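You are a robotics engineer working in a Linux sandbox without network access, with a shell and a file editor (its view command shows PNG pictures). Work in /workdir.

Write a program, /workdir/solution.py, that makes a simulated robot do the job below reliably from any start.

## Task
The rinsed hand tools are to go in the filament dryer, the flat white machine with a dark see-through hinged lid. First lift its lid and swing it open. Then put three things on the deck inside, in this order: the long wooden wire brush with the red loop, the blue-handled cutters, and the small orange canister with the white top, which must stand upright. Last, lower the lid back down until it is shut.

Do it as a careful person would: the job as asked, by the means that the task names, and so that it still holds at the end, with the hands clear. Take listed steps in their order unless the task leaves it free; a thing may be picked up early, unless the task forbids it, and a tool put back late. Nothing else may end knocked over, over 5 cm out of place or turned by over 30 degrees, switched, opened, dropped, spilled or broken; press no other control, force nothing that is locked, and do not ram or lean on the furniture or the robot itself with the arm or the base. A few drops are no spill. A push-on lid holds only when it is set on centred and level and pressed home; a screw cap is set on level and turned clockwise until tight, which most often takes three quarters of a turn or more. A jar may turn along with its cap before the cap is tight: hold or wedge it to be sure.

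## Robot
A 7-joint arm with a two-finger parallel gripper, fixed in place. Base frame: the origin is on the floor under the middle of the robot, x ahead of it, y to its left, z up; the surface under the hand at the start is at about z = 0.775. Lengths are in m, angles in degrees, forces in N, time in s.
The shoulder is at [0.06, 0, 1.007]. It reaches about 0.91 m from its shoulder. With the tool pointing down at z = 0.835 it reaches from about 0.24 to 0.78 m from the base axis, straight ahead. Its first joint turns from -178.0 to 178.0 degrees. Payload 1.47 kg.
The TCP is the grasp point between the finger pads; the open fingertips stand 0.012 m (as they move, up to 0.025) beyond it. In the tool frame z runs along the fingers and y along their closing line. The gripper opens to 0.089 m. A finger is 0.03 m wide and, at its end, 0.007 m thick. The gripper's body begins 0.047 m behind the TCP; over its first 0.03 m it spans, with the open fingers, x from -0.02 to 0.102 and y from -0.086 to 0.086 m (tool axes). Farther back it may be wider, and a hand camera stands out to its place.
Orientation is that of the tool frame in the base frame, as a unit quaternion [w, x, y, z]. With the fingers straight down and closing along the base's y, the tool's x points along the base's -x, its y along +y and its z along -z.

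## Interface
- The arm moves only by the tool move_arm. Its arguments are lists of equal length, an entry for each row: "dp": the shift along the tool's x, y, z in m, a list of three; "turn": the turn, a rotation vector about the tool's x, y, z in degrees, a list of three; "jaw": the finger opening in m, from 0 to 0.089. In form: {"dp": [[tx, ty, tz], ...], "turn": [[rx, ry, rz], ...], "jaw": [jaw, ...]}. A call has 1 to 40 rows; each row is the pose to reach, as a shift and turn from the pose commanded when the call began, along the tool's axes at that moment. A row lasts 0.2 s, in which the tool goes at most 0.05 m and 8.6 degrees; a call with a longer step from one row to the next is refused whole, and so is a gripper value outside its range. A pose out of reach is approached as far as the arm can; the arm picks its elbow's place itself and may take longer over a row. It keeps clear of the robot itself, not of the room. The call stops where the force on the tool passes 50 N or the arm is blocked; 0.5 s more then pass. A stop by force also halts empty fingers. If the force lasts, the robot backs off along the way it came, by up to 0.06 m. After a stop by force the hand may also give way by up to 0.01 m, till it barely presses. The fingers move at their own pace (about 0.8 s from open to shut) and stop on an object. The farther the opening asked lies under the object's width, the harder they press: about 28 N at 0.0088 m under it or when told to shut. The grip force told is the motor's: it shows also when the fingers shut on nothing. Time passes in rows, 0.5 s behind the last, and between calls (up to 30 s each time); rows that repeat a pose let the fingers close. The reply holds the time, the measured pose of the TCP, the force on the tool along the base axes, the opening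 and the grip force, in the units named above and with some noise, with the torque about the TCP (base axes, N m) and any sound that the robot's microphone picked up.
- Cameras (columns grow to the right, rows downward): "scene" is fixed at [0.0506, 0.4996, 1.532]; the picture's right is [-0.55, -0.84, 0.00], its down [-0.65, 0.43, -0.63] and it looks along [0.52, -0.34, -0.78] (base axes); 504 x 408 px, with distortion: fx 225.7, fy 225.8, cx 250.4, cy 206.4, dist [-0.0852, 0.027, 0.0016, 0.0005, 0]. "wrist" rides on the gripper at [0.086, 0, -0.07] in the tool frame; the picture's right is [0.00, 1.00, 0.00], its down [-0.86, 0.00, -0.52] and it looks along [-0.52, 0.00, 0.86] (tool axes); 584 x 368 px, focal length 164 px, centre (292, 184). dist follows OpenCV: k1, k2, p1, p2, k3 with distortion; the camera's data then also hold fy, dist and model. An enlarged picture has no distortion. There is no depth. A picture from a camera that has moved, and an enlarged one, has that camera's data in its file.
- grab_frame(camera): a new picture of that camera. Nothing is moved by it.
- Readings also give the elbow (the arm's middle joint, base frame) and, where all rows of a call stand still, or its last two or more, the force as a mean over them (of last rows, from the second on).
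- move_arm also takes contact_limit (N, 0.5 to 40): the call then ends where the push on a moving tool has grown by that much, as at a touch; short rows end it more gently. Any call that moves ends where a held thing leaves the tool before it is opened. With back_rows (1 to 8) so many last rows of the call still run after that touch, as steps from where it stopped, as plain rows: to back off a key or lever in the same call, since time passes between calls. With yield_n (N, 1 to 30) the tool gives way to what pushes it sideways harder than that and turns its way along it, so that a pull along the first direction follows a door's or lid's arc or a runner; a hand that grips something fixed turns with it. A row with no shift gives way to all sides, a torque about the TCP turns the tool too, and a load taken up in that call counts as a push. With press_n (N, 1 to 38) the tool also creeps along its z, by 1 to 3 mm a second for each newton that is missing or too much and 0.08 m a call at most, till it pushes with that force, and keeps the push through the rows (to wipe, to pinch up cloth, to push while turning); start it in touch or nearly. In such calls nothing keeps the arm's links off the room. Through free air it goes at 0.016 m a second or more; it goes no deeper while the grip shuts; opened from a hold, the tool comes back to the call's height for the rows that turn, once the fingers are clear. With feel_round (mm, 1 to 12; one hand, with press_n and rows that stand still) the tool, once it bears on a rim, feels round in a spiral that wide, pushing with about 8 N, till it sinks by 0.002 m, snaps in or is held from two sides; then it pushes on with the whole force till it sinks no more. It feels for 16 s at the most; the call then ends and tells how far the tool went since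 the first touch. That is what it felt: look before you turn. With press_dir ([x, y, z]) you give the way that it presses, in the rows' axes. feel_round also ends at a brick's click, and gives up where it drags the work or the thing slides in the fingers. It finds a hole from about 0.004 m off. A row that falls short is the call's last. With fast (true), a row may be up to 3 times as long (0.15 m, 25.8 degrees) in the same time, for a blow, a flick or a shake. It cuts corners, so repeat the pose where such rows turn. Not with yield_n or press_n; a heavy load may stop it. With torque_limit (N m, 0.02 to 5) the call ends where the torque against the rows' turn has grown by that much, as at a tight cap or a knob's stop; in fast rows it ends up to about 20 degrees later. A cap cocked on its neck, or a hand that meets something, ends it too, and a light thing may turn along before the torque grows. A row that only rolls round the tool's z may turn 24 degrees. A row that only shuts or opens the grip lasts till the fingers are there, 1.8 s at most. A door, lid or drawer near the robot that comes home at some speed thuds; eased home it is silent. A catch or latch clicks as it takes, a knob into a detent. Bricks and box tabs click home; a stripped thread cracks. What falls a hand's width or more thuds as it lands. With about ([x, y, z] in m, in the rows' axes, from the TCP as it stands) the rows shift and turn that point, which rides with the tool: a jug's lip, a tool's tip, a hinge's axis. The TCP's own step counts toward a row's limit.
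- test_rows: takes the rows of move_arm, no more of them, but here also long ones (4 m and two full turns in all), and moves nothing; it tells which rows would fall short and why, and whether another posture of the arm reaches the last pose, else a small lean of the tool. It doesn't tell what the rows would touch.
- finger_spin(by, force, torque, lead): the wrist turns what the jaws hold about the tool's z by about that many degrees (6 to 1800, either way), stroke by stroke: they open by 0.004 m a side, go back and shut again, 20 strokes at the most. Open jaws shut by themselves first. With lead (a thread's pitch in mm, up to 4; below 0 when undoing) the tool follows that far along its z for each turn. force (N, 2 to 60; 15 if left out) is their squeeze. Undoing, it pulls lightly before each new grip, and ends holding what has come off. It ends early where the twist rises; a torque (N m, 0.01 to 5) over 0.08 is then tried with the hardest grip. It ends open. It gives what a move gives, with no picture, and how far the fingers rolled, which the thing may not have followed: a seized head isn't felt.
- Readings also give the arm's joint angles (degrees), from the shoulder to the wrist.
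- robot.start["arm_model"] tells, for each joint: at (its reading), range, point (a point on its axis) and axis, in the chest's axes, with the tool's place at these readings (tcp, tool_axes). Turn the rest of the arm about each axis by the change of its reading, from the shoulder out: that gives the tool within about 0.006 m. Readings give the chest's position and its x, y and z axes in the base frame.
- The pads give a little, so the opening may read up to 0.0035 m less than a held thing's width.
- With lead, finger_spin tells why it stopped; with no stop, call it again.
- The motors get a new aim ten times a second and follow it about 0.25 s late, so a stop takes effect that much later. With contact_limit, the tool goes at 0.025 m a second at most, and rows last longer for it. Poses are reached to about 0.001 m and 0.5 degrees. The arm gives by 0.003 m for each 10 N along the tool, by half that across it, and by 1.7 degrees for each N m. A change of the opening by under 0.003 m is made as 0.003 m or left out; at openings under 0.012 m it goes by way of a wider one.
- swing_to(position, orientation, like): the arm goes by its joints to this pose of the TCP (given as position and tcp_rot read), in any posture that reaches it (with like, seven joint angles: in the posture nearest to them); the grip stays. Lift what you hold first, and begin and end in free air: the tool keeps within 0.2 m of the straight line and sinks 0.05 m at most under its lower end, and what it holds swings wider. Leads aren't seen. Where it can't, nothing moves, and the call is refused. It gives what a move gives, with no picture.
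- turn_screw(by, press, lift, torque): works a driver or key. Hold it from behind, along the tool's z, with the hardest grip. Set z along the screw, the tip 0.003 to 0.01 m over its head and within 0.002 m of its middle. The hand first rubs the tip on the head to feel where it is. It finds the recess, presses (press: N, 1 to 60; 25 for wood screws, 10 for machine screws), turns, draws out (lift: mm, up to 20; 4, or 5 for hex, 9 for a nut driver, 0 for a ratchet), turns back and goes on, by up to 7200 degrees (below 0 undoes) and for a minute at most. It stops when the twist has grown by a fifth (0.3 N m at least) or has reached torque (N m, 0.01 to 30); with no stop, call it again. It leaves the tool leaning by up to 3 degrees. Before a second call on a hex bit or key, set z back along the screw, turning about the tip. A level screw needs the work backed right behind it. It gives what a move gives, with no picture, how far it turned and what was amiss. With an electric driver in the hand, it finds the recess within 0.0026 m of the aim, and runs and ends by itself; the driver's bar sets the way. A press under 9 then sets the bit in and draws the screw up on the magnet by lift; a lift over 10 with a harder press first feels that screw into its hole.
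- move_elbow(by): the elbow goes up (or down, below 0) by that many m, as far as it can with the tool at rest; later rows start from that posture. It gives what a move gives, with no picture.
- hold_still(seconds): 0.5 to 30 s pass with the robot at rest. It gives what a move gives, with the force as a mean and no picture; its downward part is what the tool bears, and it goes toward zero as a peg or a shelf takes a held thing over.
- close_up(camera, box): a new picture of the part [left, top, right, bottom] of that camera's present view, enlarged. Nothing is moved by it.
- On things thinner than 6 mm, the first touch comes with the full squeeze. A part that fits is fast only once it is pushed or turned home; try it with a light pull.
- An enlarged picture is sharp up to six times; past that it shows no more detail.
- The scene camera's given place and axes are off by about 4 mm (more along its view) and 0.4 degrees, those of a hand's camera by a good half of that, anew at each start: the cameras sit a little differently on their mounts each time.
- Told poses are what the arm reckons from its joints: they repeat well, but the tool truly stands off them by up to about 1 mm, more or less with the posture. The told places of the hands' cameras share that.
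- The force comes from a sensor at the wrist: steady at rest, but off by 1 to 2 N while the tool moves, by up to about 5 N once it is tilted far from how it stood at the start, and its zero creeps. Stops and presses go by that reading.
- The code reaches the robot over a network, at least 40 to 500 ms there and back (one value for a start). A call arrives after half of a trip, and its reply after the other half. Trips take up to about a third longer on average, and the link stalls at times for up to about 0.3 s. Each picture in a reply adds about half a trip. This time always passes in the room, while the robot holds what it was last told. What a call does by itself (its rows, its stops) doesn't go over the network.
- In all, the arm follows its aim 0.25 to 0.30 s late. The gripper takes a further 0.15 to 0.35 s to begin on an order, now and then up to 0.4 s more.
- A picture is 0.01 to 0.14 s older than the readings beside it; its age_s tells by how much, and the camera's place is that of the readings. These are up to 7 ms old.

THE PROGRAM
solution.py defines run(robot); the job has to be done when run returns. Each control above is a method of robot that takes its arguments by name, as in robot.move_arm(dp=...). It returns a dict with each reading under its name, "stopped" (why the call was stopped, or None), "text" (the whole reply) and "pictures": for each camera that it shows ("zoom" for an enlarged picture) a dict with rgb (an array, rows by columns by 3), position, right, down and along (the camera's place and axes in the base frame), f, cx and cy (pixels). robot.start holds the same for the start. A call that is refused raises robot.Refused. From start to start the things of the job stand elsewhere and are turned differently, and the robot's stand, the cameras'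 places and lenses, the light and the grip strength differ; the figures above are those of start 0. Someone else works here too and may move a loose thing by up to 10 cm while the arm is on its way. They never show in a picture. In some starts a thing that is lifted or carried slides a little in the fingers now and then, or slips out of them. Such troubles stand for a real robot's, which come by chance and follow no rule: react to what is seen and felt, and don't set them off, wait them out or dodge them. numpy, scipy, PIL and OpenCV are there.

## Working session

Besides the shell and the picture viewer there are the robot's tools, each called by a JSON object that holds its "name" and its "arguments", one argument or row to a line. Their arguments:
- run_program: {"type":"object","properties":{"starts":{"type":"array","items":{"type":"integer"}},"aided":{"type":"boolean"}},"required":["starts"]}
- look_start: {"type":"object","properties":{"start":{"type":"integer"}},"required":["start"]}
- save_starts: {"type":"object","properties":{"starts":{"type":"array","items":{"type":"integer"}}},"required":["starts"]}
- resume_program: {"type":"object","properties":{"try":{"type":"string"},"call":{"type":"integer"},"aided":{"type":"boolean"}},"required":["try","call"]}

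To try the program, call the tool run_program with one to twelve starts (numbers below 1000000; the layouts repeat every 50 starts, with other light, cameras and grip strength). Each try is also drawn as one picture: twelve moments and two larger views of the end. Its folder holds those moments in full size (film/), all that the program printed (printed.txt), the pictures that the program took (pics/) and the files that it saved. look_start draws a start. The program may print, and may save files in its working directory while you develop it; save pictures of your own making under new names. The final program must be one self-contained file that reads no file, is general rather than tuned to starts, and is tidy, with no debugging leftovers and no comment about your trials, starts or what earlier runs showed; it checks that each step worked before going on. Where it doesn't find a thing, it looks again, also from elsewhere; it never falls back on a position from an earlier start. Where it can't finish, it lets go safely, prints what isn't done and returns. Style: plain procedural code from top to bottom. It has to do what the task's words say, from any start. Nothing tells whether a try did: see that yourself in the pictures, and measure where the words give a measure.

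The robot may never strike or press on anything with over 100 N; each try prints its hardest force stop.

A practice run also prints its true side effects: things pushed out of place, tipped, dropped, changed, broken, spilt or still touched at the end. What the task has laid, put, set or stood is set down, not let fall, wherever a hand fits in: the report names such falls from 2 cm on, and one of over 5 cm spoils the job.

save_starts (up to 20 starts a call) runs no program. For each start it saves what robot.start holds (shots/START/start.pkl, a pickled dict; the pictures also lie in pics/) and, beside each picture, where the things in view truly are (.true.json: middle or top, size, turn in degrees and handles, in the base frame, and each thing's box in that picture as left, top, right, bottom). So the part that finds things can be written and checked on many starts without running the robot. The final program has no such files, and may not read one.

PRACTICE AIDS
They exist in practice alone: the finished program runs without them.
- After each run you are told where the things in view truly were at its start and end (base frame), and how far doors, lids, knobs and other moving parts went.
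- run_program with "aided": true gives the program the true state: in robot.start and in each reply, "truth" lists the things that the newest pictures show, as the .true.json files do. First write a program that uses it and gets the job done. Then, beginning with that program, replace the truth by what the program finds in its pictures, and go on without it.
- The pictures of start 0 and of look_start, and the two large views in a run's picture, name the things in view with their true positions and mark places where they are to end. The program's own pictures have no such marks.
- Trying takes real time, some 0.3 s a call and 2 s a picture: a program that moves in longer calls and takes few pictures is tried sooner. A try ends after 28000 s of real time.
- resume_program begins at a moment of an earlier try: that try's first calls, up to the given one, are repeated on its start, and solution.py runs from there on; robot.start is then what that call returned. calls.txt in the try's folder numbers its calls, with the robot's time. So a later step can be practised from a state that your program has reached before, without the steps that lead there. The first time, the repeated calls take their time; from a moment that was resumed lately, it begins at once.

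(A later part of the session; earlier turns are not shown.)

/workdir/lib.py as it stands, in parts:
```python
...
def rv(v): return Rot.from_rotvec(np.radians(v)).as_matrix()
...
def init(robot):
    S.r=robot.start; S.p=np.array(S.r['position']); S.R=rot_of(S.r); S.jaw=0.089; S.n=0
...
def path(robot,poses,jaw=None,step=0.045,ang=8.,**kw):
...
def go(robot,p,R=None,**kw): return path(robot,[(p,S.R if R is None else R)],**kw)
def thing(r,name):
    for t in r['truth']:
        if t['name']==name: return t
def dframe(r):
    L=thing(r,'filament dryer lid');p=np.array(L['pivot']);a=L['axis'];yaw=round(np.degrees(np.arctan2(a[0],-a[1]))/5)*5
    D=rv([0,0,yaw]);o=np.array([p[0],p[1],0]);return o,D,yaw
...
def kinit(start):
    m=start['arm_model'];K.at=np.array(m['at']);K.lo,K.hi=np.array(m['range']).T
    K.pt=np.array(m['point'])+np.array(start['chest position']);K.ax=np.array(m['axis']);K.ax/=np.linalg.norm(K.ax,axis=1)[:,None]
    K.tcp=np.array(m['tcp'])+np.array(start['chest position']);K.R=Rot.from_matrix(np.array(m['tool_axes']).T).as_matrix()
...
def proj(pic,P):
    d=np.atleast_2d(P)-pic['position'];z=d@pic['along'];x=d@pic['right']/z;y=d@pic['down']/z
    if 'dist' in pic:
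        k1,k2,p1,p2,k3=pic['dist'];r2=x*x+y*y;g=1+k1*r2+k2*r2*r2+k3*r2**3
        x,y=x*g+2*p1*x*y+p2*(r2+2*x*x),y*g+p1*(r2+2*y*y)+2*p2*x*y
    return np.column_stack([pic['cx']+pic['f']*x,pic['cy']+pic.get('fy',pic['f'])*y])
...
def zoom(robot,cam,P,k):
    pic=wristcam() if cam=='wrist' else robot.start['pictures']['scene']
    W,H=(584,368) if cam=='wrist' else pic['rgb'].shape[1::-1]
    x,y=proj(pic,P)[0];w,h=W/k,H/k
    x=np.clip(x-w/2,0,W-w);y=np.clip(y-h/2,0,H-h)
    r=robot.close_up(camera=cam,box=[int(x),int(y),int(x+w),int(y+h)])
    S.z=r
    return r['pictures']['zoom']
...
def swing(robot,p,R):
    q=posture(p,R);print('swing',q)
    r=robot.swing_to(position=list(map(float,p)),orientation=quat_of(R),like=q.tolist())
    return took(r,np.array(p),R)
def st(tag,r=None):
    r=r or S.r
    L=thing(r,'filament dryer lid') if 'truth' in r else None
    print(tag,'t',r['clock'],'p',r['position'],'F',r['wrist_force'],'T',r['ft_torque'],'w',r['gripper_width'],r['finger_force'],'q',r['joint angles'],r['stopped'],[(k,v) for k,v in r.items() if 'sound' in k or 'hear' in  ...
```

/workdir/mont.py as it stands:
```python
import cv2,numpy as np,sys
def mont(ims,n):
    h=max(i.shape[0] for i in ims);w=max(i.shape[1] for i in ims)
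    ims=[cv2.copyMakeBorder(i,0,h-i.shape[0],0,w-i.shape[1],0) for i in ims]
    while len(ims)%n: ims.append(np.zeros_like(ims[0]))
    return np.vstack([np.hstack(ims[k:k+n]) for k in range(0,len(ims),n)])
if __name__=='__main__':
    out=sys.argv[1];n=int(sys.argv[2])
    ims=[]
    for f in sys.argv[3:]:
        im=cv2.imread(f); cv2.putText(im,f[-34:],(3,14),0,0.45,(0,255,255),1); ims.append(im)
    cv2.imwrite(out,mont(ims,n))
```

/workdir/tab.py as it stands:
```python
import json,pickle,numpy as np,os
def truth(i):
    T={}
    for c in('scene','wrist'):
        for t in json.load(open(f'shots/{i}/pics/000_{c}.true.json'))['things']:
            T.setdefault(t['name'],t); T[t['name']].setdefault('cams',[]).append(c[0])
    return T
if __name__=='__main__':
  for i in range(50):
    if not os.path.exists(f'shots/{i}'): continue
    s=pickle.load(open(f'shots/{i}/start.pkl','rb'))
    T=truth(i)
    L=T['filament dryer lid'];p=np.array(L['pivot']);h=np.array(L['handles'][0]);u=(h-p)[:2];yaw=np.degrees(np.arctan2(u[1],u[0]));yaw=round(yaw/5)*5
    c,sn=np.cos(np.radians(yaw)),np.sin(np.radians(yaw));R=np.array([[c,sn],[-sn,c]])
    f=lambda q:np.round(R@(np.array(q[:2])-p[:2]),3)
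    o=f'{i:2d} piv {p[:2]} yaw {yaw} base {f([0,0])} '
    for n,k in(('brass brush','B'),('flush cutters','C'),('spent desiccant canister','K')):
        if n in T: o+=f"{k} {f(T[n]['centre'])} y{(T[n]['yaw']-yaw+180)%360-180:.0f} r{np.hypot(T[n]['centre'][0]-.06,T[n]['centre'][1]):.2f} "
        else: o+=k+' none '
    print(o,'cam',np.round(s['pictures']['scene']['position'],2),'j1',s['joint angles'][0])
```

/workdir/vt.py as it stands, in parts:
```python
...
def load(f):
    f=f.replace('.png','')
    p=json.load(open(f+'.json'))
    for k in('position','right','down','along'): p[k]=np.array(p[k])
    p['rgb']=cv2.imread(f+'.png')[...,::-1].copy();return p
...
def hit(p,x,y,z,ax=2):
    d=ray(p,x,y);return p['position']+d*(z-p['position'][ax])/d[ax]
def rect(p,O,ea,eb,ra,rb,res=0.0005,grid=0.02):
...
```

View /workdir/v/m1.png

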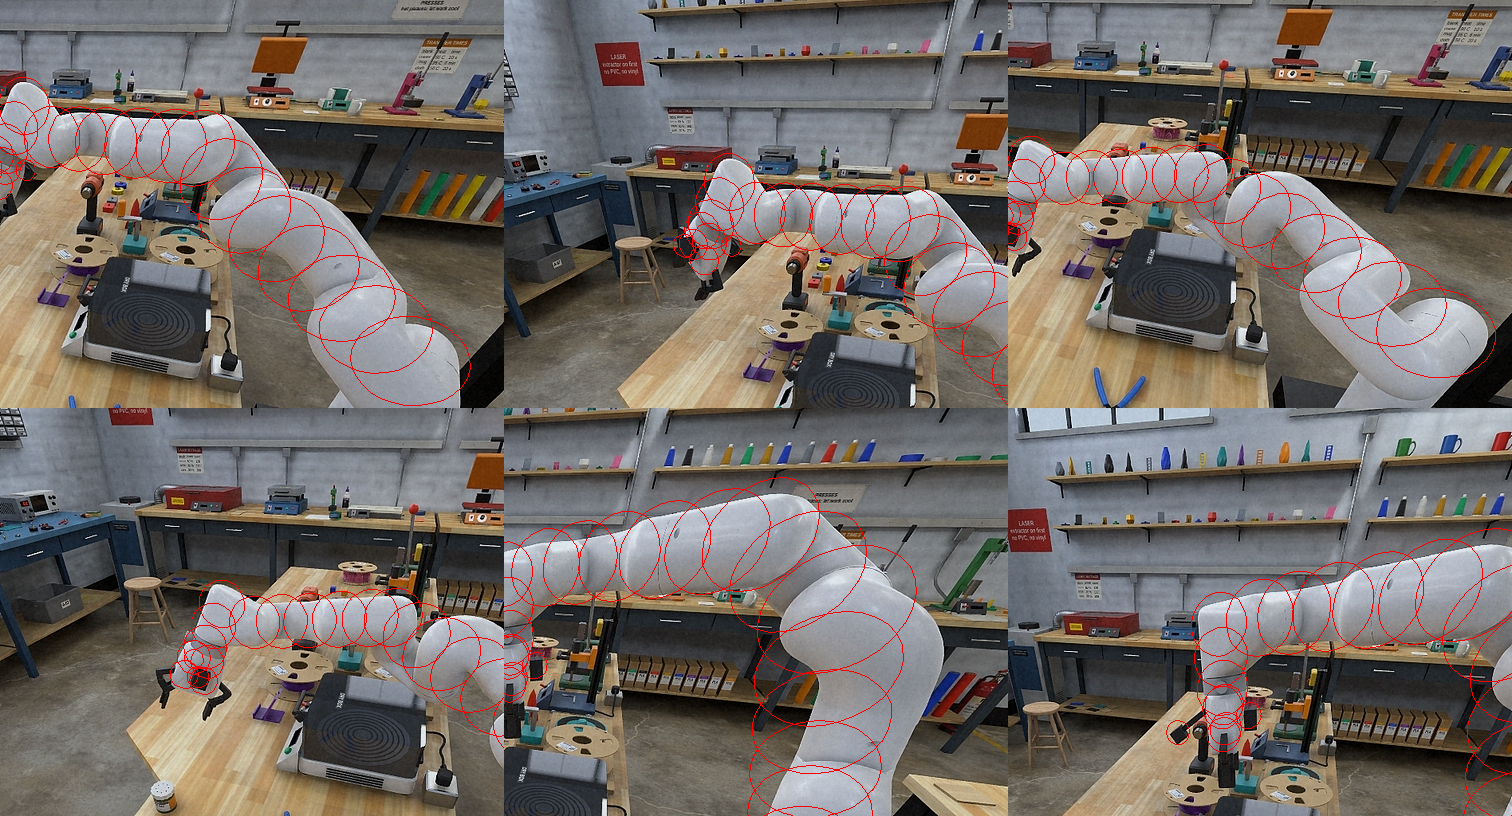

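```bash
cd /workdir; mkdir -p src; cat > src/a_kin.py <<'E'
# ---------------------------------------------------------------- geometry

def turn(axis, degrees):
    """Rotation matrix about an axis; an array of angles gives a stack of matrices."""
    return Rotation.from_rotvec(np.multiply.outer(np.radians(degrees), axis)).as_matrix()


def heading(yaw):
    return np.array([np.cos(np.radians(yaw)), np.sin(np.radians(yaw)), 0.0])


def wrap(degrees):
    return (degrees + 180) % 360 - 180


def rotation_vector(R):
    return Rotation.from_matrix(R).as_rotvec()


def hand_axes(yaw, lean=0.0, roll=0.0):
    """Tool axes: pointing down with the camera towards yaw, then tipped towards the camera's
    side by lean (about the closing line), then rolled about the level line of yaw."""
    return turn(UP, yaw) @ turn(X, roll) @ turn(Y, -lean) @ np.diag([1.0, -1.0, -1.0])


# ---------------------------------------------------------------- arm model

def load_arm(start):
    model, chest = start["arm_model"], np.array(start["chest position"])
    axes = np.array(model["axis"])
    axes /= np.linalg.norm(axes, axis=1, keepdims=True)
    cross = np.cross(np.eye(3), axes[:, None])
    low, high = np.array(model["range"]).T
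    return SimpleNamespace(at=np.array(model["at"]), low=low, high=high, axes=axes, cross=cross,
                           points=np.array(model["point"]) + chest, tcp=np.array(model["tcp"]) + chest,
                           tool=Rotation.from_matrix(np.array(model["tool_axes"]).T).as_matrix())


def forward(arm, q):
    """TCP, tool axes, joint points and joint axes for each row of joint angles."""
    angle = np.radians(np.atleast_2d(q) - arm.at)[:, :, None, None]
    turns = np.eye(3) + np.sin(angle) * arm.cross + (1 - np.cos(angle)) * (arm.cross @ arm.cross)
    R, shift = np.tile(np.eye(3), (len(angle), 1, 1)), np.zeros((len(angle), 3))
    points, axes = [], []
    for j in range(7):
        points.append(R @ arm.points[j] + shift)
        axes.append(R @ arm.axes[j])
        R = R @ turns[:, j]
        shift = points[-1] - R @ arm.points[j]
    return R @ arm.tcp + shift, R @ arm.tool, np.stack(points, 1), np.stack(axes, 1)


def inverse(arm, p, R, q, rounds, keep_swivel=False):
    """Joint angles for the poses by least joint motion from q (as the robot follows rows), and
    which of them are reached. With keep_swivel the third joint, which swings the elbow, stays."""
    q = np.array(q, float)
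    for _ in range(rounds):
        tcp, tool, points, axes = forward(arm, q)
        error = np.hstack([p - tcp, 0.3 * rotation_vector(R @ tool.transpose(0, 2, 1))])
        J = np.concatenate([np.cross(axes, tcp[:, None] - points), 0.3 * axes], 2)
        if keep_swivel:
            J[:, 2] = 0
        step = (J @ np.linalg.solve(J.transpose(0, 2, 1) @ J + 5e-5 * np.eye(6), error[..., None]))[..., 0]
        q += np.degrees(step * np.minimum(1, 0.4 / (np.abs(step).max(1, keepdims=True) + 1e-9)))
        q[:, 3] = np.maximum(q[:, 3], STRETCHED)
    return q, np.linalg.norm(error, axis=1) < 5e-4


def postures(arm, p, R, swivel):
    """Joint angles for the poses with the third joint at swivel, and which of them are reached."""
    offset = p - arm.points[0]
    bearing = np.degrees(np.arctan2(offset[:, 1], offset[:, 0]))
    hand_yaw = np.degrees(np.arctan2(R[:, 0, 1], -R[:, 1, 1]))
    q = np.zeros((len(p), 7))
    q[:] = 0, 35, 0, 80, 0, 70, 0
    q[:, 0], q[:, 2], q[:, 4], q[:, 6] = bearing - 0.7 * swivel, swivel, -0.5 * swivel, bearing - hand_yaw
    q, reached = inverse(arm, p, R, q, 14, keep_swivel=True)
    q[:, 6] = wrap(q[:, 6])
    return q, reached


def joint_room(arm, q):
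    """Degrees left to the nearest joint stop or to the stretched elbow."""
    return np.minimum(np.minimum(q - arm.low, arm.high - q).min(1), q[:, 3] - STRETCHED)


def arm_balls(arm, q):
    """Centres and radii of balls that cover the links, for each row of joint angles."""
    _, _, points, axes = forward(arm, q)
    shoulder, elbow, wrist = points[:, 1], points[:, 3], points[:, 4]
    balls = [(shoulder + a * axes[:, 2] + b * axes[:, 1], 0.058)
             for a, b in ((0.07, 0.07), (0.13, 0.03), (0.18, 0), (0.23, 0), (0.28, 0))]
    balls += [(elbow + b * axes[:, 3], 0.055) for b in (-0.045, 0, 0.055)]
    balls += [(wrist - a * axes[:, 4], 0.05) for a in (0.06, 0.11, 0.16, 0.21, 0.26)]
    balls += [((elbow + wrist - 0.26 * axes[:, 4]) / 2 - 0.04 * axes[:, 3], 0.052)]
    balls += [(wrist + b * axes[:, 5], 0.045) for b in (-0.025, 0.025)]
    return np.stack([b[0] for b in balls], 1), np.array([b[1] for b in balls])


def hand_balls(jaw):
    """Balls (x, y, z, radius in the tool frame) that cover the hand down to the finger roots."""
    balls = [(0, 0, -0.25, 0.045), (0, 0, -0.21, 0.045), (0, 0, -0.17, 0.045),
             (0.09, 0, -0.078, 0.024), (0.06, 0, -0.115, 0.016), (-0.042, 0, -0.105, 0.024)]
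    for side in (-1, 1):
        balls += [(0, side * 0.014, -0.13, 0.038), (0, side * 0.026, -0.1, 0.03), (0, side * 0.028, -0.072, 0.026),
                  (0, side * (0.028 + jaw / 2), -0.056, 0.016), (0, side * (0.012 + jaw / 2), -0.028, 0.016)]
    return np.array(balls)


def finger_tip(jaw):
    """How far the fingertips stand beyond the TCP at an opening."""
    return 0.025 - 0.013 * (jaw / JAW_OPEN) ** 2


def finger_balls(jaw):
    return np.array([(x, side * (jaw / 2 + 0.004), finger_tip(jaw) - back, 0.005)
                     for side in (-1, 1) for x in (-0.011, 0, 0.011) for back in (0.005, 0.02)])


def distance(solid, points):
    """Signed distance of points from a box, or from an upright cylinder (two half sizes)."""
    local = (points - solid.centre) @ solid.axes
    if len(solid.half) == 2:
        local = np.stack([np.hypot(local[..., 0], local[..., 1]), local[..., 2]], -1)
    outside = np.abs(local) - solid.half
    return np.linalg.norm(np.maximum(outside, 0), axis=-1) + np.minimum(outside.max(-1), 0)


def box(centre, axes, half):
    return SimpleNamespace(centre=np.array(centre), axes=axes, half=np.array(half))


def cylinder(x, y, bottom, radius, height):
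    return box([x, y, bottom + height / 2], np.eye(3), [radius, height / 2])


def gap(solids, centres, radii):
    """Least gap between the solids and each row of balls."""
    least = np.full(len(centres), 1.0)
    for solid in solids:
        least = np.minimum(least, (distance(solid, centres) - radii).min(1))
    return least


def tool_gap(solids, p, R, balls):
    return gap(solids, p[:, None] + balls[:, :3] @ R.transpose(0, 2, 1), balls[:, 3])
E
cat > src/head.py <<'E'
from itertools import product
from types import SimpleNamespace

import cv2
import numpy as np
from scipy import ndimage
from scipy.optimize import least_squares
from scipy.spatial.transform import Rotation

X, Y, UP = np.eye(3)
JAW_OPEN = 0.089
STRETCHED = 27.0
E
cat > t3.py <<'E'
exec(open('src/head.py').read());exec(open('src/a_kin.py').read())
import pickle,time
from tab import truth
np.set_printoptions(precision=3,suppress=True,linewidth=170)
def world(T,th):
    L=T['filament dryer lid'];a=L['axis'];yaw=round(np.degrees(np.arctan2(a[0],-a[1]))/5)*5
    D=turn(UP,yaw);o=np.array(L['pivot']);Rl=D@turn(Y,-th)
    S=[box(o+D@[.15,0,-.025],D,[.156,.125,.028]),box(o+Rl@[.13,0,.04],Rl,[.125,.124,.041]),box(o+Rl@[.275,0,.06],Rl,[.016,.049,.006])]
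    for u,v in((.239,.566),(.444,.564),(.038,.554)):
        c=o+D@[u,v,0];S.append(cylinder(c[0],c[1],.775,.1,.066))
    c=o+D@[.009,.402,0];S.append(cylinder(c[0],c[1],.775,.038,.161))
    return S,o,D,yaw
table=box([0,0,.275],np.eye(3),[3,3,.5])
for i in range(40):
    s=pickle.load(open(f'shots/{i}/start.pkl','rb'));arm=load_arm(s);T=truth(i);S,o,D,yaw=world(T,88)
    out=f'{i:2d}'
    for name in 'BCK':
        if name=='B':
            p=o+D@[.327,.435,0];p[2]=.803;jaw=.035
            C=[(yaw+90+f,l*(1 if f==0 else -1),r) for f in(0,180) for l in range(0,46,10) for r in range(-30,31,10)]
        elif name=='C':
            t=T['flush cutters'];p=np.array(t['centre']);p[2]=.8;jaw=.075
            C=[(t['yaw']+90+f,l,r) for f in(0,180) for l in range(-40,41,10) for r in(-10,0,10)]
        else:
            p=np.array(T['spent desiccant canister']['centre']);p[2]=.806;jaw=.08
            C=[(y,l,0) for y in range(0,360,20) for l in range(-30,61,10)]
        C=np.array([c+(sw,) for c in C for sw in(-90,-60,-30,0,30)],float)
        R=hand_axes(C[:,0],C[:,1],C[:,2]);P=np.tile(p,(len(C),1))
        q,ok=postures(arm,P,R,C[:,3])
        ga=gap(S+[table],*arm_balls(arm,q));gh=tool_gap(S+[table],P,R,hand_balls(jaw));jr=joint_room(arm,q)
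        sc=np.minimum(ga,.05)*20+np.minimum(gh,.02)*40+np.minimum(jr,20)/40-np.abs(C[:,2])*(.012 if name=='B' else .04)-np.abs(C[:,1])*.004-np.abs(C[:,3])*.002-9*(~ok)-9*(jr<4)
        k=sc.argmax()
        out+=f' | {name} ok{int(ok[k])} l{C[k,1]:3.0f} r{C[k,2]:3.0f} sw{C[k,3]:3.0f} ga{ga[k]*1e3:4.0f} gh{gh[k]*1e3:3.0f} jr{jr[k]:3.0f}'
    print(out)
E
time python3 t3.py
```

```text
 0 | B ok1 l 10 r-20 sw-30 ga  59 gh 25 jr 22 | C ok1 l  0 r  0 sw-30 ga  50 gh 37 jr 36 | K ok1 l 40 r  0 sw-60 ga  59 gh 36 jr 28
 1 | B ok1 l 30 r-10 sw-60 ga  50 gh 31 jr 29 | C ok1 l-30 r  0 sw  0 ga  56 gh 24 jr 71 | K ok1 l  0 r  0 sw-30 ga  62 gh 34 jr 58
 2 | B ok1 l 30 r-10 sw-60 ga  50 gh 31 jr 29 | C ok1 l-30 r  0 sw  0 ga  83 gh 15 jr 70 | K ok1 l-10 r  0 sw  0 ga  52 gh 43 jr 61
 3 | B ok1 l 30 r-10 sw-30 ga  53 gh 31 jr 22 | C ok1 l 10 r  0 sw  0 ga  56 gh 37 jr 50 | K ok1 l 20 r  0 sw-30 ga  62 gh 41 jr 28
 4 | B ok1 l  0 r  0 sw  0 ga  92 gh 26 jr 52 | C ok1 l-20 r-10 sw-30 ga  47 gh 26 jr 20 | K ok1 l  0 r  0 sw  0 ga 108 gh 31 jr 32
 5 | B ok1 l 20 r  0 sw-30 ga  61 gh 36 jr 26 | C ok1 l  0 r  0 sw  0 ga  96 gh 37 jr 70 | K ok1 l 20 r  0 sw-30 ga  54 gh 28 jr 46
 6 | B ok1 l 10 r-10 sw-30 ga  56 gh 29 jr 30 | C ok1 l 30 r  0 sw-60 ga  62 gh 24 jr 51 | K ok1 l  0 r  0 sw  0 ga  58 gh 43 jr 56
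 7 | B ok1 l  0 r  0 sw-30 ga  62 gh 26 jr 30 | C ok1 l  0 r  0 sw  0 ga  68 gh 37 jr 31 | K ok1 l 30 r  0 sw-30 ga  49 gh 39 jr 62
 8 | B ok1 l-30 r 10 sw-60 ga  50 gh 26 jr 29 | C ok1 l  0 r  0 sw-30 ga  62 gh 37 jr 63 | K ok1 l 10 r  0 sw  0 ga  56 gh 43 jr 60
 9 | B ok1 l 10 r-10 sw-30 ga  56 gh 29 jr 30 | C ok1 l  0 r  0 sw  0 ga  64 gh 37 jr 45 | K ok1 l 60 r  0 sw-60 ga  54 gh 23 jr 36
10 | B ok1 l  0 r  0 sw  0 ga 118 gh 26 jr 66 | C ok1 l  0 r  0 sw  0 ga 119 gh 37 jr 48 | K ok1 l 10 r  0 sw  0 ga  60 gh 43 jr 42
11 | B ok1 l 10 r-10 sw-30 ga  54 gh 29 jr 29 | C ok1 l  0 r  0 sw  0 ga  88 gh 37 jr 77 | K ok1 l 10 r  0 sw-30 ga  54 gh 29 jr 51
12 | B ok1 l  0 r  0 sw  0 ga 164 gh 26 jr 75 | C ok1 l  0 r  0 sw  0 ga  73 gh 22 jr 30 | K ok1 l 20 r  0 sw  0 ga 131 gh 41 jr 36
13 | B ok1 l  0 r  0 sw  0 ga  92 gh 26 jr 51 | C ok1 l-10 r  0 sw  0 ga  68 gh 37 jr 37 | K ok1 l 20 r  0 sw-30 ga  81 gh 41 jr 31
14 | B ok1 l 10 r-20 sw-30 ga  58 gh 25 jr 22 | C ok1 l  0 r  0 sw  0 ga  85 gh 37 jr 68 | K ok1 l 30 r  0 sw-30 ga  59 gh 39 jr 36
15 | B ok1 l 20 r  0 sw-30 ga  61 gh 36 jr 25 | C ok1 l 10 r  0 sw 30 ga  55 gh 37 jr 17 | K ok1 l  0 r  0 sw  0 ga 105 gh 43 jr 75
16 | B ok1 l  0 r  0 sw  0 ga  58 gh 26 jr 43 | C ok1 l  0 r  0 sw  0 ga  76 gh 37 jr 72 | K ok1 l 30 r  0 sw-60 ga  52 gh 39 jr 34
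17 | B ok1 l 10 r-10 sw-30 ga  54 gh 29 jr 29 | C ok1 l 10 r  0 sw-30 ga  64 gh 37 jr 56 | K ok1 l  0 r  0 sw  0 ga  80 gh 43 jr 74
18 | B ok1 l 20 r  0 sw-30 ga  61 gh 36 jr 26 | C ok1 l  0 r  0 sw  0 ga  63 gh 31 jr 47 | K ok1 l  0 r  0 sw  0 ga  51 gh 43 jr 51
19 | B ok1 l  0 r  0 sw  0 ga  58 gh 26 jr 43 | C ok1 l  0 r  0 sw 30 ga  49 gh 37 jr 28 | K ok1 l 30 r  0 sw-30 ga  57 gh 39 jr 56
20 | B ok1 l  0 r  0 sw  0 ga  58 gh 26 jr 43 | C ok1 l  0 r  0 sw  0 ga  69 gh 37 jr 41 | K ok1 l  0 r  0 sw  0 ga  86 gh 29 jr 73
21 | B ok1 l 20 r  0 sw-30 ga  62 gh 36 jr 26 | C ok1 l  0 r  0 sw  0 ga  60 gh 29 jr 74 | K ok1 l 50 r  0 sw-30 ga  50 gh 33 jr 37
22 | B ok1 l  0 r  0 sw-30 ga  62 gh 26 jr 30 | C ok1 l  0 r  0 sw  0 ga  58 gh 37 jr 69 | K ok1 l 40 r  0 sw-60 ga  55 gh 36 jr 42
23 | B ok1 l  0 r  0 sw  0 ga  58 gh 26 jr 43 | C ok1 l 10 r  0 sw  0 ga  54 gh 36 jr 64 | K ok1 l 40 r  0 sw-30 ga  66 gh 36 jr 40
24 | B ok1 l  0 r  0 sw  0 ga 118 gh 26 jr 66 | C ok1 l  0 r  0 sw  0 ga  88 gh 34 jr 30 | K ok1 l 10 r  0 sw-30 ga  79 gh 43 jr 33
25 | B ok1 l  0 r  0 sw  0 ga 118 gh 26 jr 66 | C ok1 l  0 r  0 sw  0 ga 126 gh 37 jr 57 | K ok1 l-20 r  0 sw  0 ga  58 gh 41 jr 25
26 | B ok1 l-30 r 10 sw-60 ga  50 gh 26 jr 29 | C ok1 l  0 r  0 sw  0 ga  64 gh 37 jr 68 | K ok1 l 20 r  0 sw-30 ga  48 gh 32 jr 59
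27 | B ok1 l 30 r-10 sw-30 ga  53 gh 31 jr 22 | C ok1 l 10 r  0 sw  0 ga  50 gh 37 jr 69 | K ok1 l 40 r  0 sw-30 ga  54 gh 36 jr 23
28 | B ok1 l  0 r  0 sw  0 ga 164 gh 26 jr 75 | C ok1 l-10 r  0 sw  0 ga 112 gh 37 jr 25 | K ok1 l  0 r  0 sw  0 ga  90 gh 43 jr 49
29 | B ok1 l 10 r-10 sw-30 ga  56 gh 29 jr 30 | C ok1 l  0 r  0 sw  0 ga  71 gh 37 jr 63 | K ok1 l 50 r  0 sw-60 ga  56 gh 33 jr 32
30 | B ok1 l 10 r-20 sw-30 ga  71 gh 25 jr 31 | C ok1 l 20 r  0 sw-60 ga  59 gh 35 jr 23 | K ok1 l  0 r  0 sw  0 ga  70 gh 43 jr 72
31 | B ok1 l 30 r-10 sw-30 ga  53 gh 31 jr 22 | C ok1 l  0 r  0 sw  0 ga  86 gh 37 jr 70 | K ok1 l  0 r  0 sw  0 ga  52 gh 43 jr 38
32 | B ok1 l 10 r-10 sw-30 ga  56 gh 29 jr 30 | C ok1 l  0 r  0 sw  0 ga  65 gh 37 jr 53 | K ok1 l 10 r  0 sw-30 ga  48 gh 43 jr 38
33 | B ok1 l  0 r  0 sw  0 ga 118 gh 26 jr 66 | C ok1 l 10 r  0 sw  0 ga  64 gh 37 jr 13 | K ok1 l  0 r  0 sw  0 ga  85 gh 43 jr 39
34 | B ok1 l 20 r  0 sw-30 ga  62 gh 36 jr 26 | C ok1 l-20 r  0 sw-60 ga  50 gh 35 jr 26 | K ok1 l  0 r  0 sw  0 ga 108 gh 43 jr 75
35 | B ok1 l 30 r-10 sw-60 ga  50 gh 31 jr 29 | C ok1 l  0 r  0 sw-30 ga  55 gh 37 jr 70 | K ok1 l 10 r  0 sw-30 ga  58 gh 43 jr 54
36 | B ok1 l 10 r-20 sw-30 ga  58 gh 25 jr 22 | C ok0 l 40 r  0 sw-90 ga  45 gh 30 jr 12 | K ok1 l-10 r  0 sw  0 ga  51 gh 43 jr 50
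37 | B ok1 l  0 r  0 sw  0 ga 118 gh 26 jr 66 | C ok1 l  0 r  0 sw  0 ga  84 gh 26 jr 35 | K ok1 l  0 r  0 sw  0 ga  71 gh 43 jr 30
38 | B ok1 l 20 r  0 sw-30 ga  61 gh 36 jr 25 | C ok1 l 30 r  0 sw-30 ga  59 gh 33 jr 50 | K ok1 l  0 r  0 sw  0 ga  87 gh 43 jr 73
39 | B ok1 l 20 r  0 sw-30 ga  61 gh 36 jr 26 | C ok1 l  0 r  0 sw  0 ga  82 gh 37 jr 75 | K ok1 l 40 r  0 sw-30 ga  50 gh 36 jr 25
real	0m5.436s
user	0m5.141s
sys	0m0.215s
```

```bash
cd /workdir; cat > e1.py <<'E'
def ha(yaw,lean=0,roll=0): return rv([0,0,yaw])@rv([roll,0,0])@rv([0,-lean,0])@np.diag([1.,-1,-1])
def run(robot):
    init(robot);kinit(robot.start)
    o,D,yaw=dframe(robot.start)
    W=lambda *a:o+D@np.array(a)
    out=[]
    def shot(tag,X,k):
        p=zoom(robot,'wrist',X,k);out.append((tag,p,S.z['truth']))
    def top(X,yw,h):
        R=ha(yw,10);go(robot,np.array([X[0],X[1],.775+h])-R@[.086,0,-.07],R)
    swing(robot,W(.36,.26,.95),ha(0))
    for j in(.089,.06,.04,.02,0):
        go(robot,W(.36,.26,.812),jaw=j);path(robot,[(S.p,S.R)]*4)
        go(robot,W(.36,.26,.78),contact_limit=2,step=.002);robot.hold_still(seconds=.5);st(f'touch {j}')
        go(robot,W(.36,.26,.812))
    go(robot,W(.36,.26,.92),jaw=.089)
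    C=thing(robot.start,'flush cutters')['centre'];Kc=thing(robot.start,'spent desiccant canister')['centre']
    top(C,0,.22);shot('cut',C,2.5)
    top(Kc,0,.22);shot('can',Kc,4)
    top(np.array(Kc)-[.12,0,0],0,.2);top(np.array(Kc)-[.15,0,0],-90,.2);shot('can',Kc,4)
    go(robot,W(.327,.40,.92),ha(90,10),jaw=.035)
    shot('br',W(.33,.45,.79),2)
    go(robot,W(.327,.435,.802),contact_limit=5);st('down')
    path(robot,[(S.p,S.R)],jaw=0);st('grip')
    shot('held',W(.33,.45,.79),1)
    go(robot,W(.327,.435,.812),contact_limit=5);st('up')
    go(robot,W(.327,.32,.822),contact_limit=5);st('out')
    go(robot,W(.327,.32,.9));st('lift')
    shot('held',W(.33,.35,.89),1)
    out.append(('side',zoom(robot,'scene',W(.33,.35,.9),6),S.z['truth']))
    go(robot,W(.37,.2,.83));go(robot,W(.37,.2,.79),contact_limit=2);st('set')
    path(robot,[(S.p,S.R)],jaw=.035);go(robot,W(.37,.2,.92),jaw=.089)
    B=W(.38,.25,.785)
    top(B,0,.25);shot('brush',B,1.8)
    top(B+[-.1,0,0],0,.22);top(B+[-.12,0.1,0],-90,.22);shot('brush',B,1.8)
    top(B+[.1,0,0],0,.2);shot('brush',B,1.8)
    go(robot,[.4,0,1.1],ha(0,60));robot.grab_frame(camera='wrist')
    go(robot,[.4,0,1.1],ha(-60,0));go(robot,[.4,0,1.1],ha(-60,0)@rv([0,60,0]));robot.grab_frame(camera='wrist')
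    pickle.dump(out,open('shots.pkl','wb'))
E
cat lib.py e1.py > solution.py; sed -i '/go(robot,\[.4,0,1.1\]/d' solution.py
```

```text
(no output)
```

{"name": "run_program", "arguments": {
  "starts": [10],
  "aided": true
}}

```text
start 10: the program ran to its end; ended at 88 s after 55 calls; force stops 0; side effects: none; picture: runs/008_start10/film.png
truly, at the start (base frame, m): filament dryer lid middle [0.42, -0.24, 0.888], turned to -0.0 degrees (shut 0.0, open 100.0); brass brush middle [0.623, 0.244, 0.788], turned 0.0 degrees; flush cutters middle [0.503, 0.057, 0.78], turned 3.0 degrees; spent desiccant canister middle [0.773, 0.051, 0.801], turned 158.0 degrees; filament dryer plug middle [0.24, -0.14, 0.83], turned -6.0 degrees
truly, at the end (base frame, m): filament dryer lid middle [0.42, -0.24, 0.888], turned to -0.0 degrees (shut 0.0, open 100.0); brass brush middle [0.609, 0.248, 0.788], turned 5.0 degrees; flush cutters middle [0.503, 0.057, 0.78], turned 3.0 degrees; spent desiccant canister middle [0.773, 0.051, 0.801], turned 158.0 degrees; flush cutters handle middle [0.453, 0.037, 0.78], turned to -0.0 degrees (shut 0.0, open 19.0); filament dryer heat dial middle [0.573, -0.275, 0.824], turned to 0.0 degrees (shut 0.0, open 120.0); yellow filament spool middle [0.728, 0.324, 0.808], turned -39.0 degrees; untrimmed phone stand middle [0.67, -0.32, 0.815], turned 90.0 degrees; red filament spool middle [0.523, 0.326, 0.808], turned -12.0 degrees; filament dryer middle [0.435, -0.24, 0.808], turned 90.0 degrees; filament dryer power switch middle [0.58, -0.334, 0.822], turned to -0.0 degrees (shut 0.0, open 44.0); isopropyl bottle cap middle [0.293, 0.162, 0.928], turned 91.0 degrees; isopropyl bottle middle [0.293, 0.162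, 0.854], turned 91.0 degrees
truly, parts that move: filament dryer lid turns from 0 (shut) to 100 (open) degrees: -0 at the start, -0 to -0 on the way, -0 at the end; flush cutters handle turns from 0 (shut) to 19 (open) degrees: -0 at the start, -0 to -0 on the way, -0 at the end; filament dryer start button slides from 0 (shut) to 4 (open) mm: -0 at the start, -0 to -0 on the way, -0 at the end; filament dryer heat dial turns from 0 (shut) to 120 (open) degrees: 0 at the start, 0 to 0 on the way, 0 at the end; filament dryer power switch turns from 0 (shut) to 44 (open) degrees: -0 at the start, -0 to -0 on the way, -0 at the end
ged by as much as was asked; the commanded pose now lies on the row's line, as far along as the tool got
down t 63.6 p [0.6113, 0.1917, 0.8139] F [0.1, -0.1, -0.1] T [0.01, 0.0, 0.0] w 0.0351 0.1 q [-3.4, 32.2, 22.4, 103.3, -3.0, 43.6, -72.1] stopped in row 3: the force on the tool changed by as much as was asked; the commanded pose now lies on the row's line, as far along as the tool got [] -0.0
grip t 65.3 p [0.6118, 0.1917, 0.8169] F [0.6, 0.0, 3.1] T [0.03, -0.04, -0.03] w 0.0 21.6 q [-3.5, 31.9, 22.5, 103.4, -2.8, 43.7, -72.3] None [] -0.0
up t 66.5 p [0.6125, 0.1932, 0.8167] F [-0.6, -2.3, 6.2] T [0.02, 0.0, 0.0] w 0.0 21.9 q [-3.3, 32.1, 22.4, 103.1, -3.0, 43.7, -71.9] None [] -0.0
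STOP clock: 67.8
position: [0.6111, 0.185, 0.8154]
tcp_rot: [-0.062, 0.706, 0.703, 0.066]
wrist_force: [-0.3, -0.4, 0.3]
ft_torque: [-0.01, -0.03, -0.01]
gripper_width: 0.0
finger_force: 20.2
joint angles: [-4.4, 31.6, 22.6, 104.2, -2.5, 43.2, -73.1]
elbow: [0.256, 0.005, 1.231]
joints allow a turn about the tool's z of: [280.0, -130.0]
chest position: [-0.0, 0.0, 1.0069]
chest axes: [[1.0, 0.0, 0.0], [0.0, 1.0, 0.0], [0.0, 0.0, 1.0]]
stopped in row 1: the held thing left the tool; the commanded pose is now the measured one
out t 67.8 p [0.6111, 0.185, 0.8154] F [-0.3, -0.4, 0.3] T [-0.01, -0.03, -0.01] w 0.0 20.2 q [-4.4, 31.6, 22.6, 104.2, -2.5, 43.2, -73.1] stopped in row 1: the held thing left the tool; the commanded pose is now the measured one [] -0.0
lift t 69.3 p [0.6109, 0.0811, 0.9007] F [0.0, -0.2, -0.1] T [0.03, 0.01, 0.0] w 0.0 20.3 q [-15.9, 20.6, 23.3, 104.3, 2.8, 55.1, -85.5] None [] -0.0
STOP clock: 73.4
position: [0.6546, -0.0389, 0.8017]
tcp_rot: [-0.062, 0.705, 0.703, 0.065]
wrist_force: [-0.6, -0.2, 0.9]
ft_torque: [0.01, -0.02, 0.0]
gripper_width: 0.0
finger_force: 20.5
joint angles: [-21.8, 37.2, 17.9, 95.4, -0.6, 49.7, -96.7]
elbow: [0.2669, -0.0651, 1.21]
joints allow a turn about the tool's z of: [300.0, -110.0]
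chest position: [-0.0, 0.0, 1.0069]
chest axes: [[1.0, 0.0, 0.0], [0.0, 1.0, 0.0], [0.0, 0.0, 1.0]]
stopped in row 1: the force on the tool changed by as much as was asked; the commanded pose now lies on the row's line, as far along as the tool got
set t 73.4 p [0.6546, -0.0389, 0.8017] F [-0.6, -0.2, 0.9] T [0.01, -0.02, 0.0] w 0.0 20.5 q [-21.8, 37.2, 17.9, 95.4, -0.6, 49.7, -96.7] stopped in row 1: the force on the tool changed by as much as was asked; the commanded pose now lies on the row's line, as far along as the tool got [] -0.0
```

```bash
cd /workdir; grep -E "^touch" runs/008_start10/printed.txt | cut -c1-120; python3 mont.py v/m1.png 3 $(ls runs/008_start10/pics/*.png | grep -v 000_)
```

```text
touch 0.089 t 10.1 p [0.644, 0.0198, 0.7874] F [-0.2, -0.1, 0.5] T [0.0, -0.02, 0.02] w 0.0889 0.5 q [0.8, 34.5, 1.4, 99
touch 0.06 t 17.9 p [0.6444, 0.0202, 0.7961] F [-0.4, -0.1, 0.7] T [0.01, -0.02, 0.01] w 0.0601 0.1 q [0.8, 33.7, 1.4, 9
touch 0.04 t 25.3 p [0.6433, 0.02, 0.7994] F [0.0, -0.1, 0.3] T [0.0, -0.01, -0.01] w 0.0402 0.1 q [0.8, 33.2, 1.3, 99.8
touch 0.02 t 32.5 p [0.6446, 0.0204, 0.8005] F [-0.3, -0.1, 0.5] T [0.01, -0.02, 0.01] w 0.0199 0.0 q [0.9, 33.3, 1.3, 9
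touch 0 t 39.9 p [0.6438, 0.0194, 0.7995] F [-0.5, -0.1, 0.6] T [-0.01, -0.04, 0.0] w 0.0 22.9 q [0.8, 33.3, 1.3, 99.7, 
```

View /workdir/v/m1.png

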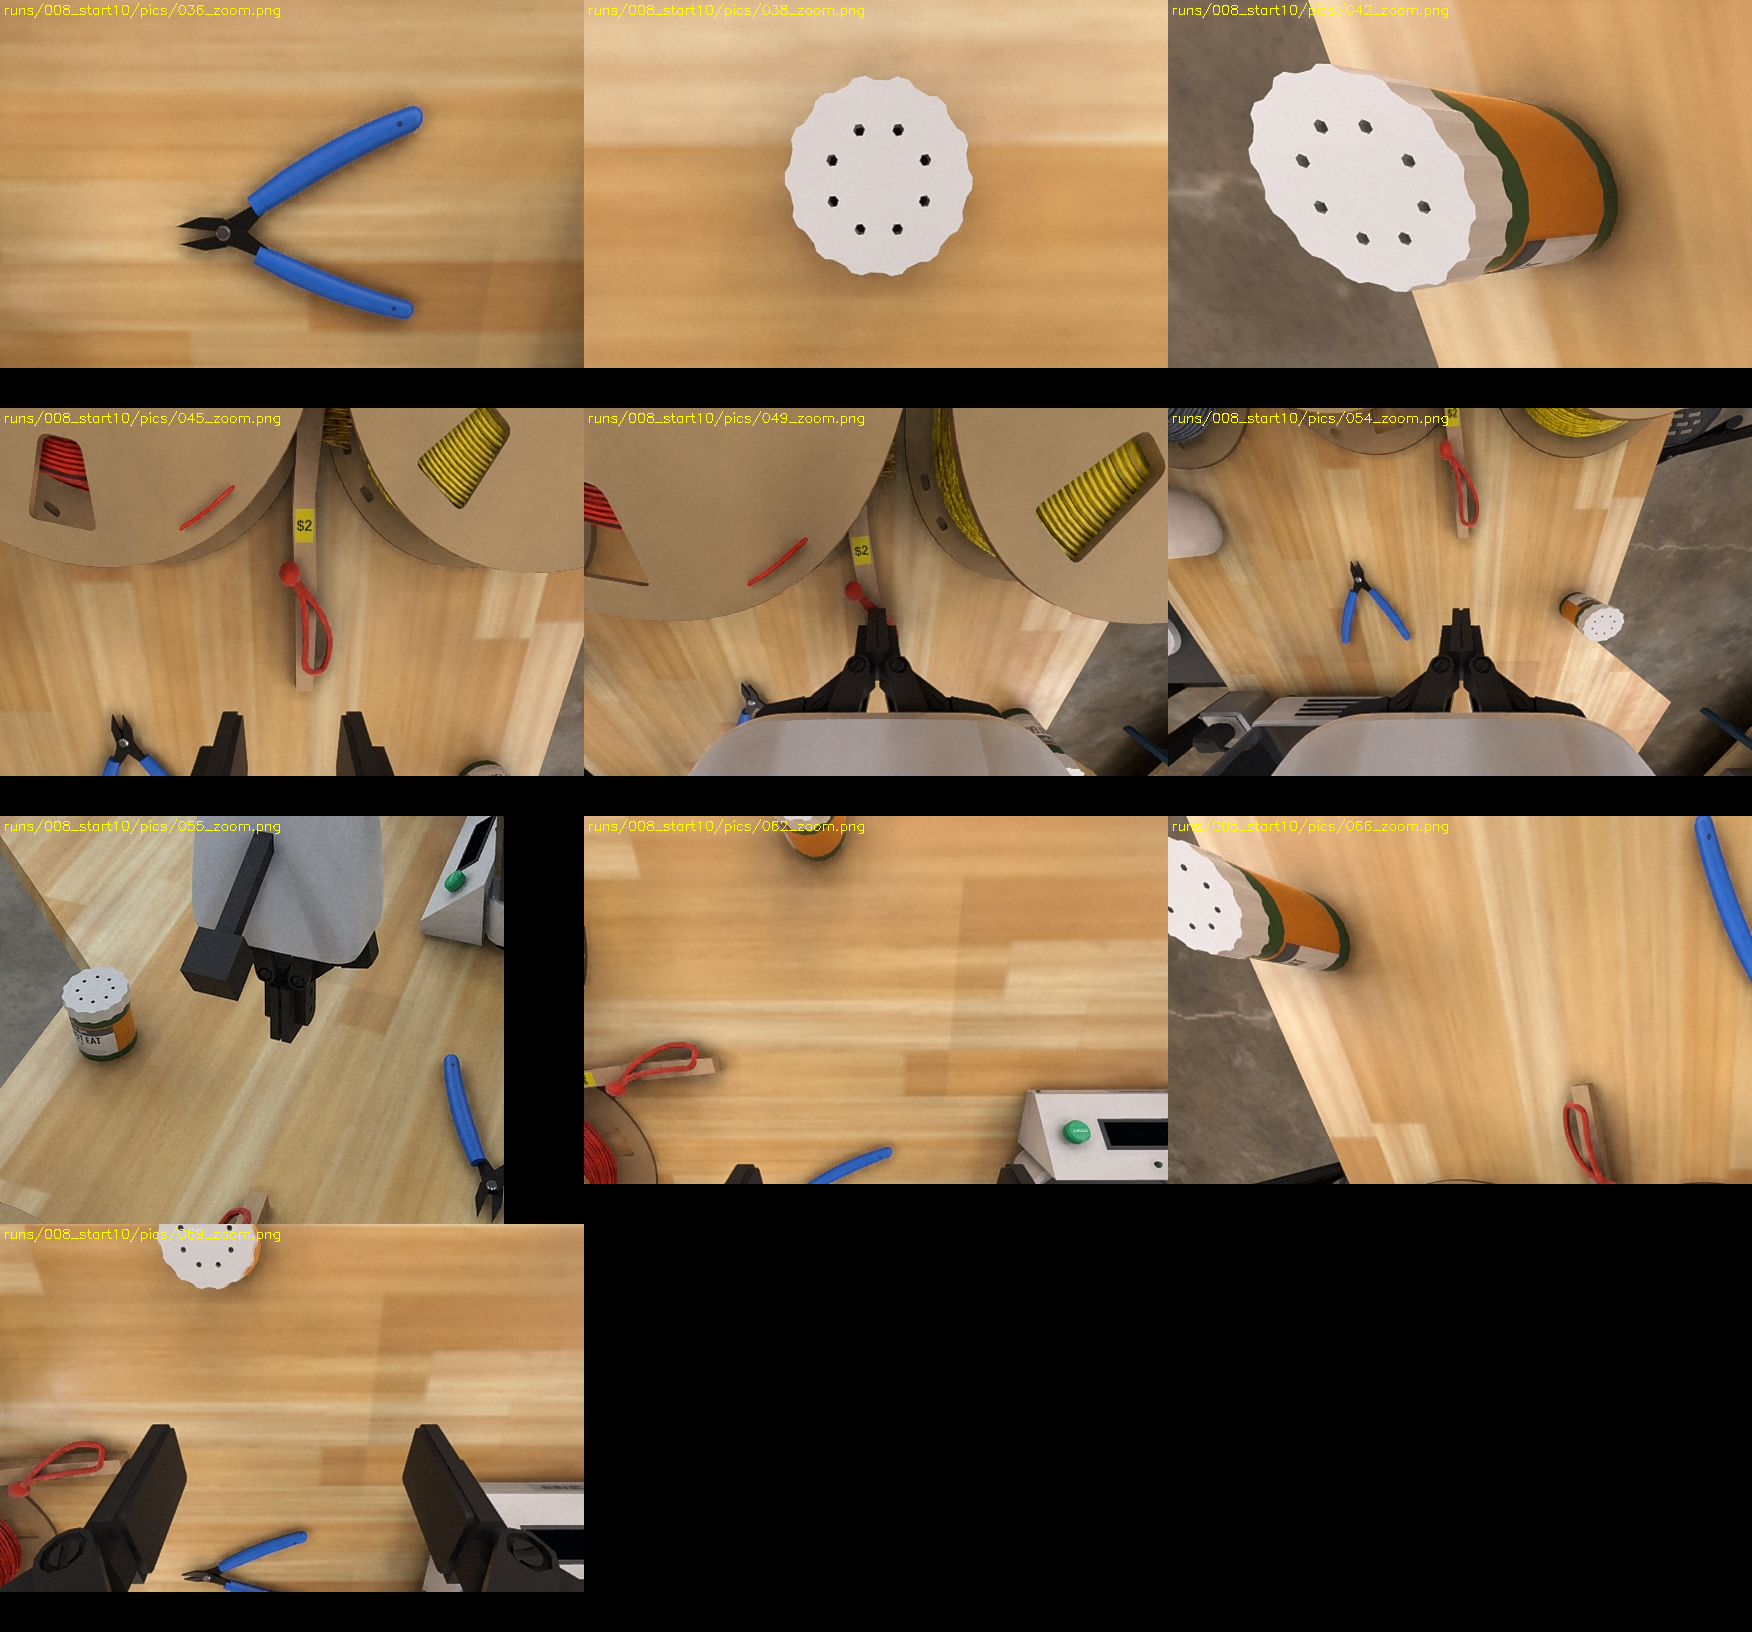

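```bash
cd /workdir; python3 - <<'E'
from vt import *
S=pickle.load(open('runs/008_start10/shots.pkl','rb'))
O=np.array([.284,-.24,0])
ims=[rect(S[3][1],O+[0,0,.79],[1,0,0],[0,-1,0],(.29,.39),(-.56,-.37),.00025,.01)]
ims+=[rect(load('runs/005_start10/pics/013_zoom'),O+[0,0,.79],[1,0,0],[0,-1,0],(.29,.39),(-.56,-.37),.00025,.01)]
ims+=[rect(load('runs/005_start10/pics/019_zoom'),O+[0,0,.79],[1,0,0],[0,-1,0],(.29,.39),(-.56,-.37),.00025,.01)]
C=np.array([.503,.057,.782]);D=rv([0,0,3])
ims+=[rect(S[0][1],C,D[:,0],-D[:,1],(-.075,.05),(-.08,.08),.00025,.01)]
cv2.imwrite('v/m1.png',mont(ims,4))
for t in S[0][2]:
    if 'cutters' in t['name']:print(t)
E
```

```text
{'name': 'flush cutters', 'centre': [0.503, 0.057, 0.78], 'size': [0.061, 0.122, 0.01], 'yaw': 3.0, 'tilt': 0, 'foot_top_z': [0.775, 0.785]}
{'name': 'flush cutters handle', 'centre': [0.453, 0.037, 0.78], 'moves': 'turns', 'axis': [0.0, 0.0, 1.0], 'pivot': [0.479, 0.093, 0.775], 'now': -0.0, 'shut_open': [0.0, 19.0]}
```

View /workdir/v/m1.png

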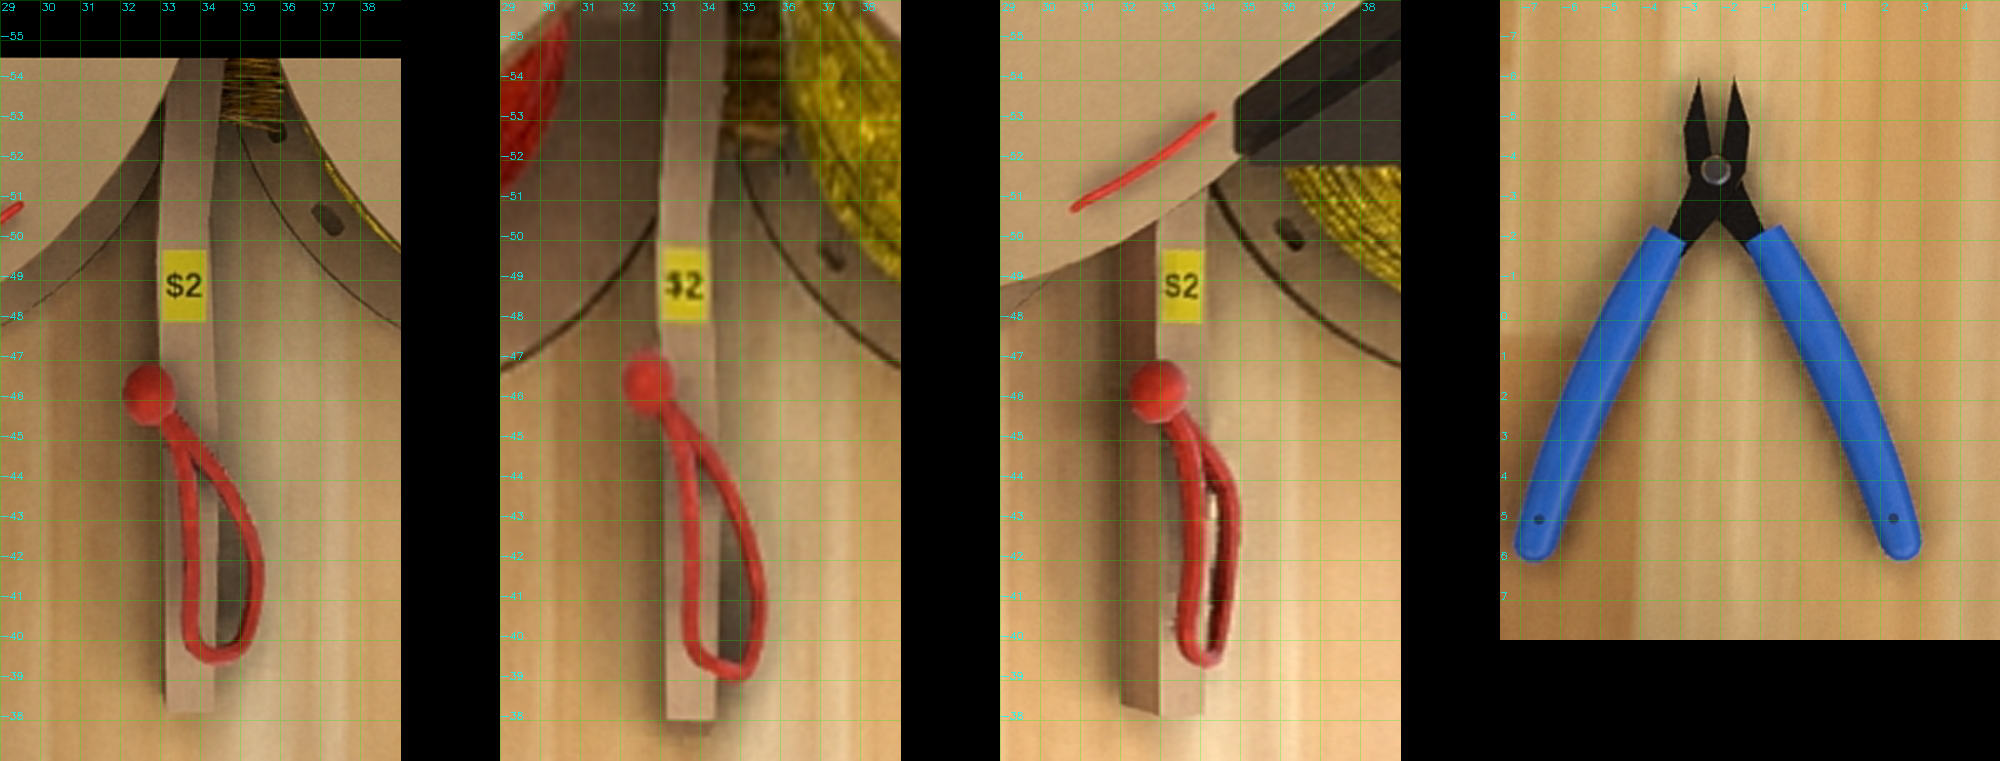

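```bash
cd /workdir; python3 - <<'E'
from vt import *
ims=[]
for i,c in((1,'wrist'),(6,'wrist'),(5,'wrist'),(17,'wrist'),(12,'wrist'),(28,'wrist'),(1,'scene'),(5,'scene'),(14,'scene')):
    s=pickle.load(open(f'shots/{i}/start.pkl','rb'));p=s['pictures'][c];im=p['rgb'][...,::-1].copy();cam=s['pictures']['scene']['position']
    if i==1 and c=='wrist': print(hit(p,244,72,.74))
    if i==6 and c=='wrist': print(hit(p,243,38,.74))
    for foot in([-.1,.1*np.sign(cam[1]),.74],):
        L=np.linspace(foot,cam,30);L=L[(L-p['position'])@p['along']>.05]
        for x,y in proj(p,L): cv2.circle(im,(int(np.clip(x,-9,999)),int(np.clip(y,-9,999))),2,(0,0,255),-1)
    cv2.putText(im,f'{i} {np.round(cam,2)}',(3,14),0,.45,(0,255,255),1);ims.append(im)
cv2.imwrite('v/m1.png',cv2.resize(mont(ims,3),None,fx=.8,fy=.8))
E
```

```text
[-0.0865  0.1733  0.74  ]
[-0.0992  0.1598  0.74  ]
```

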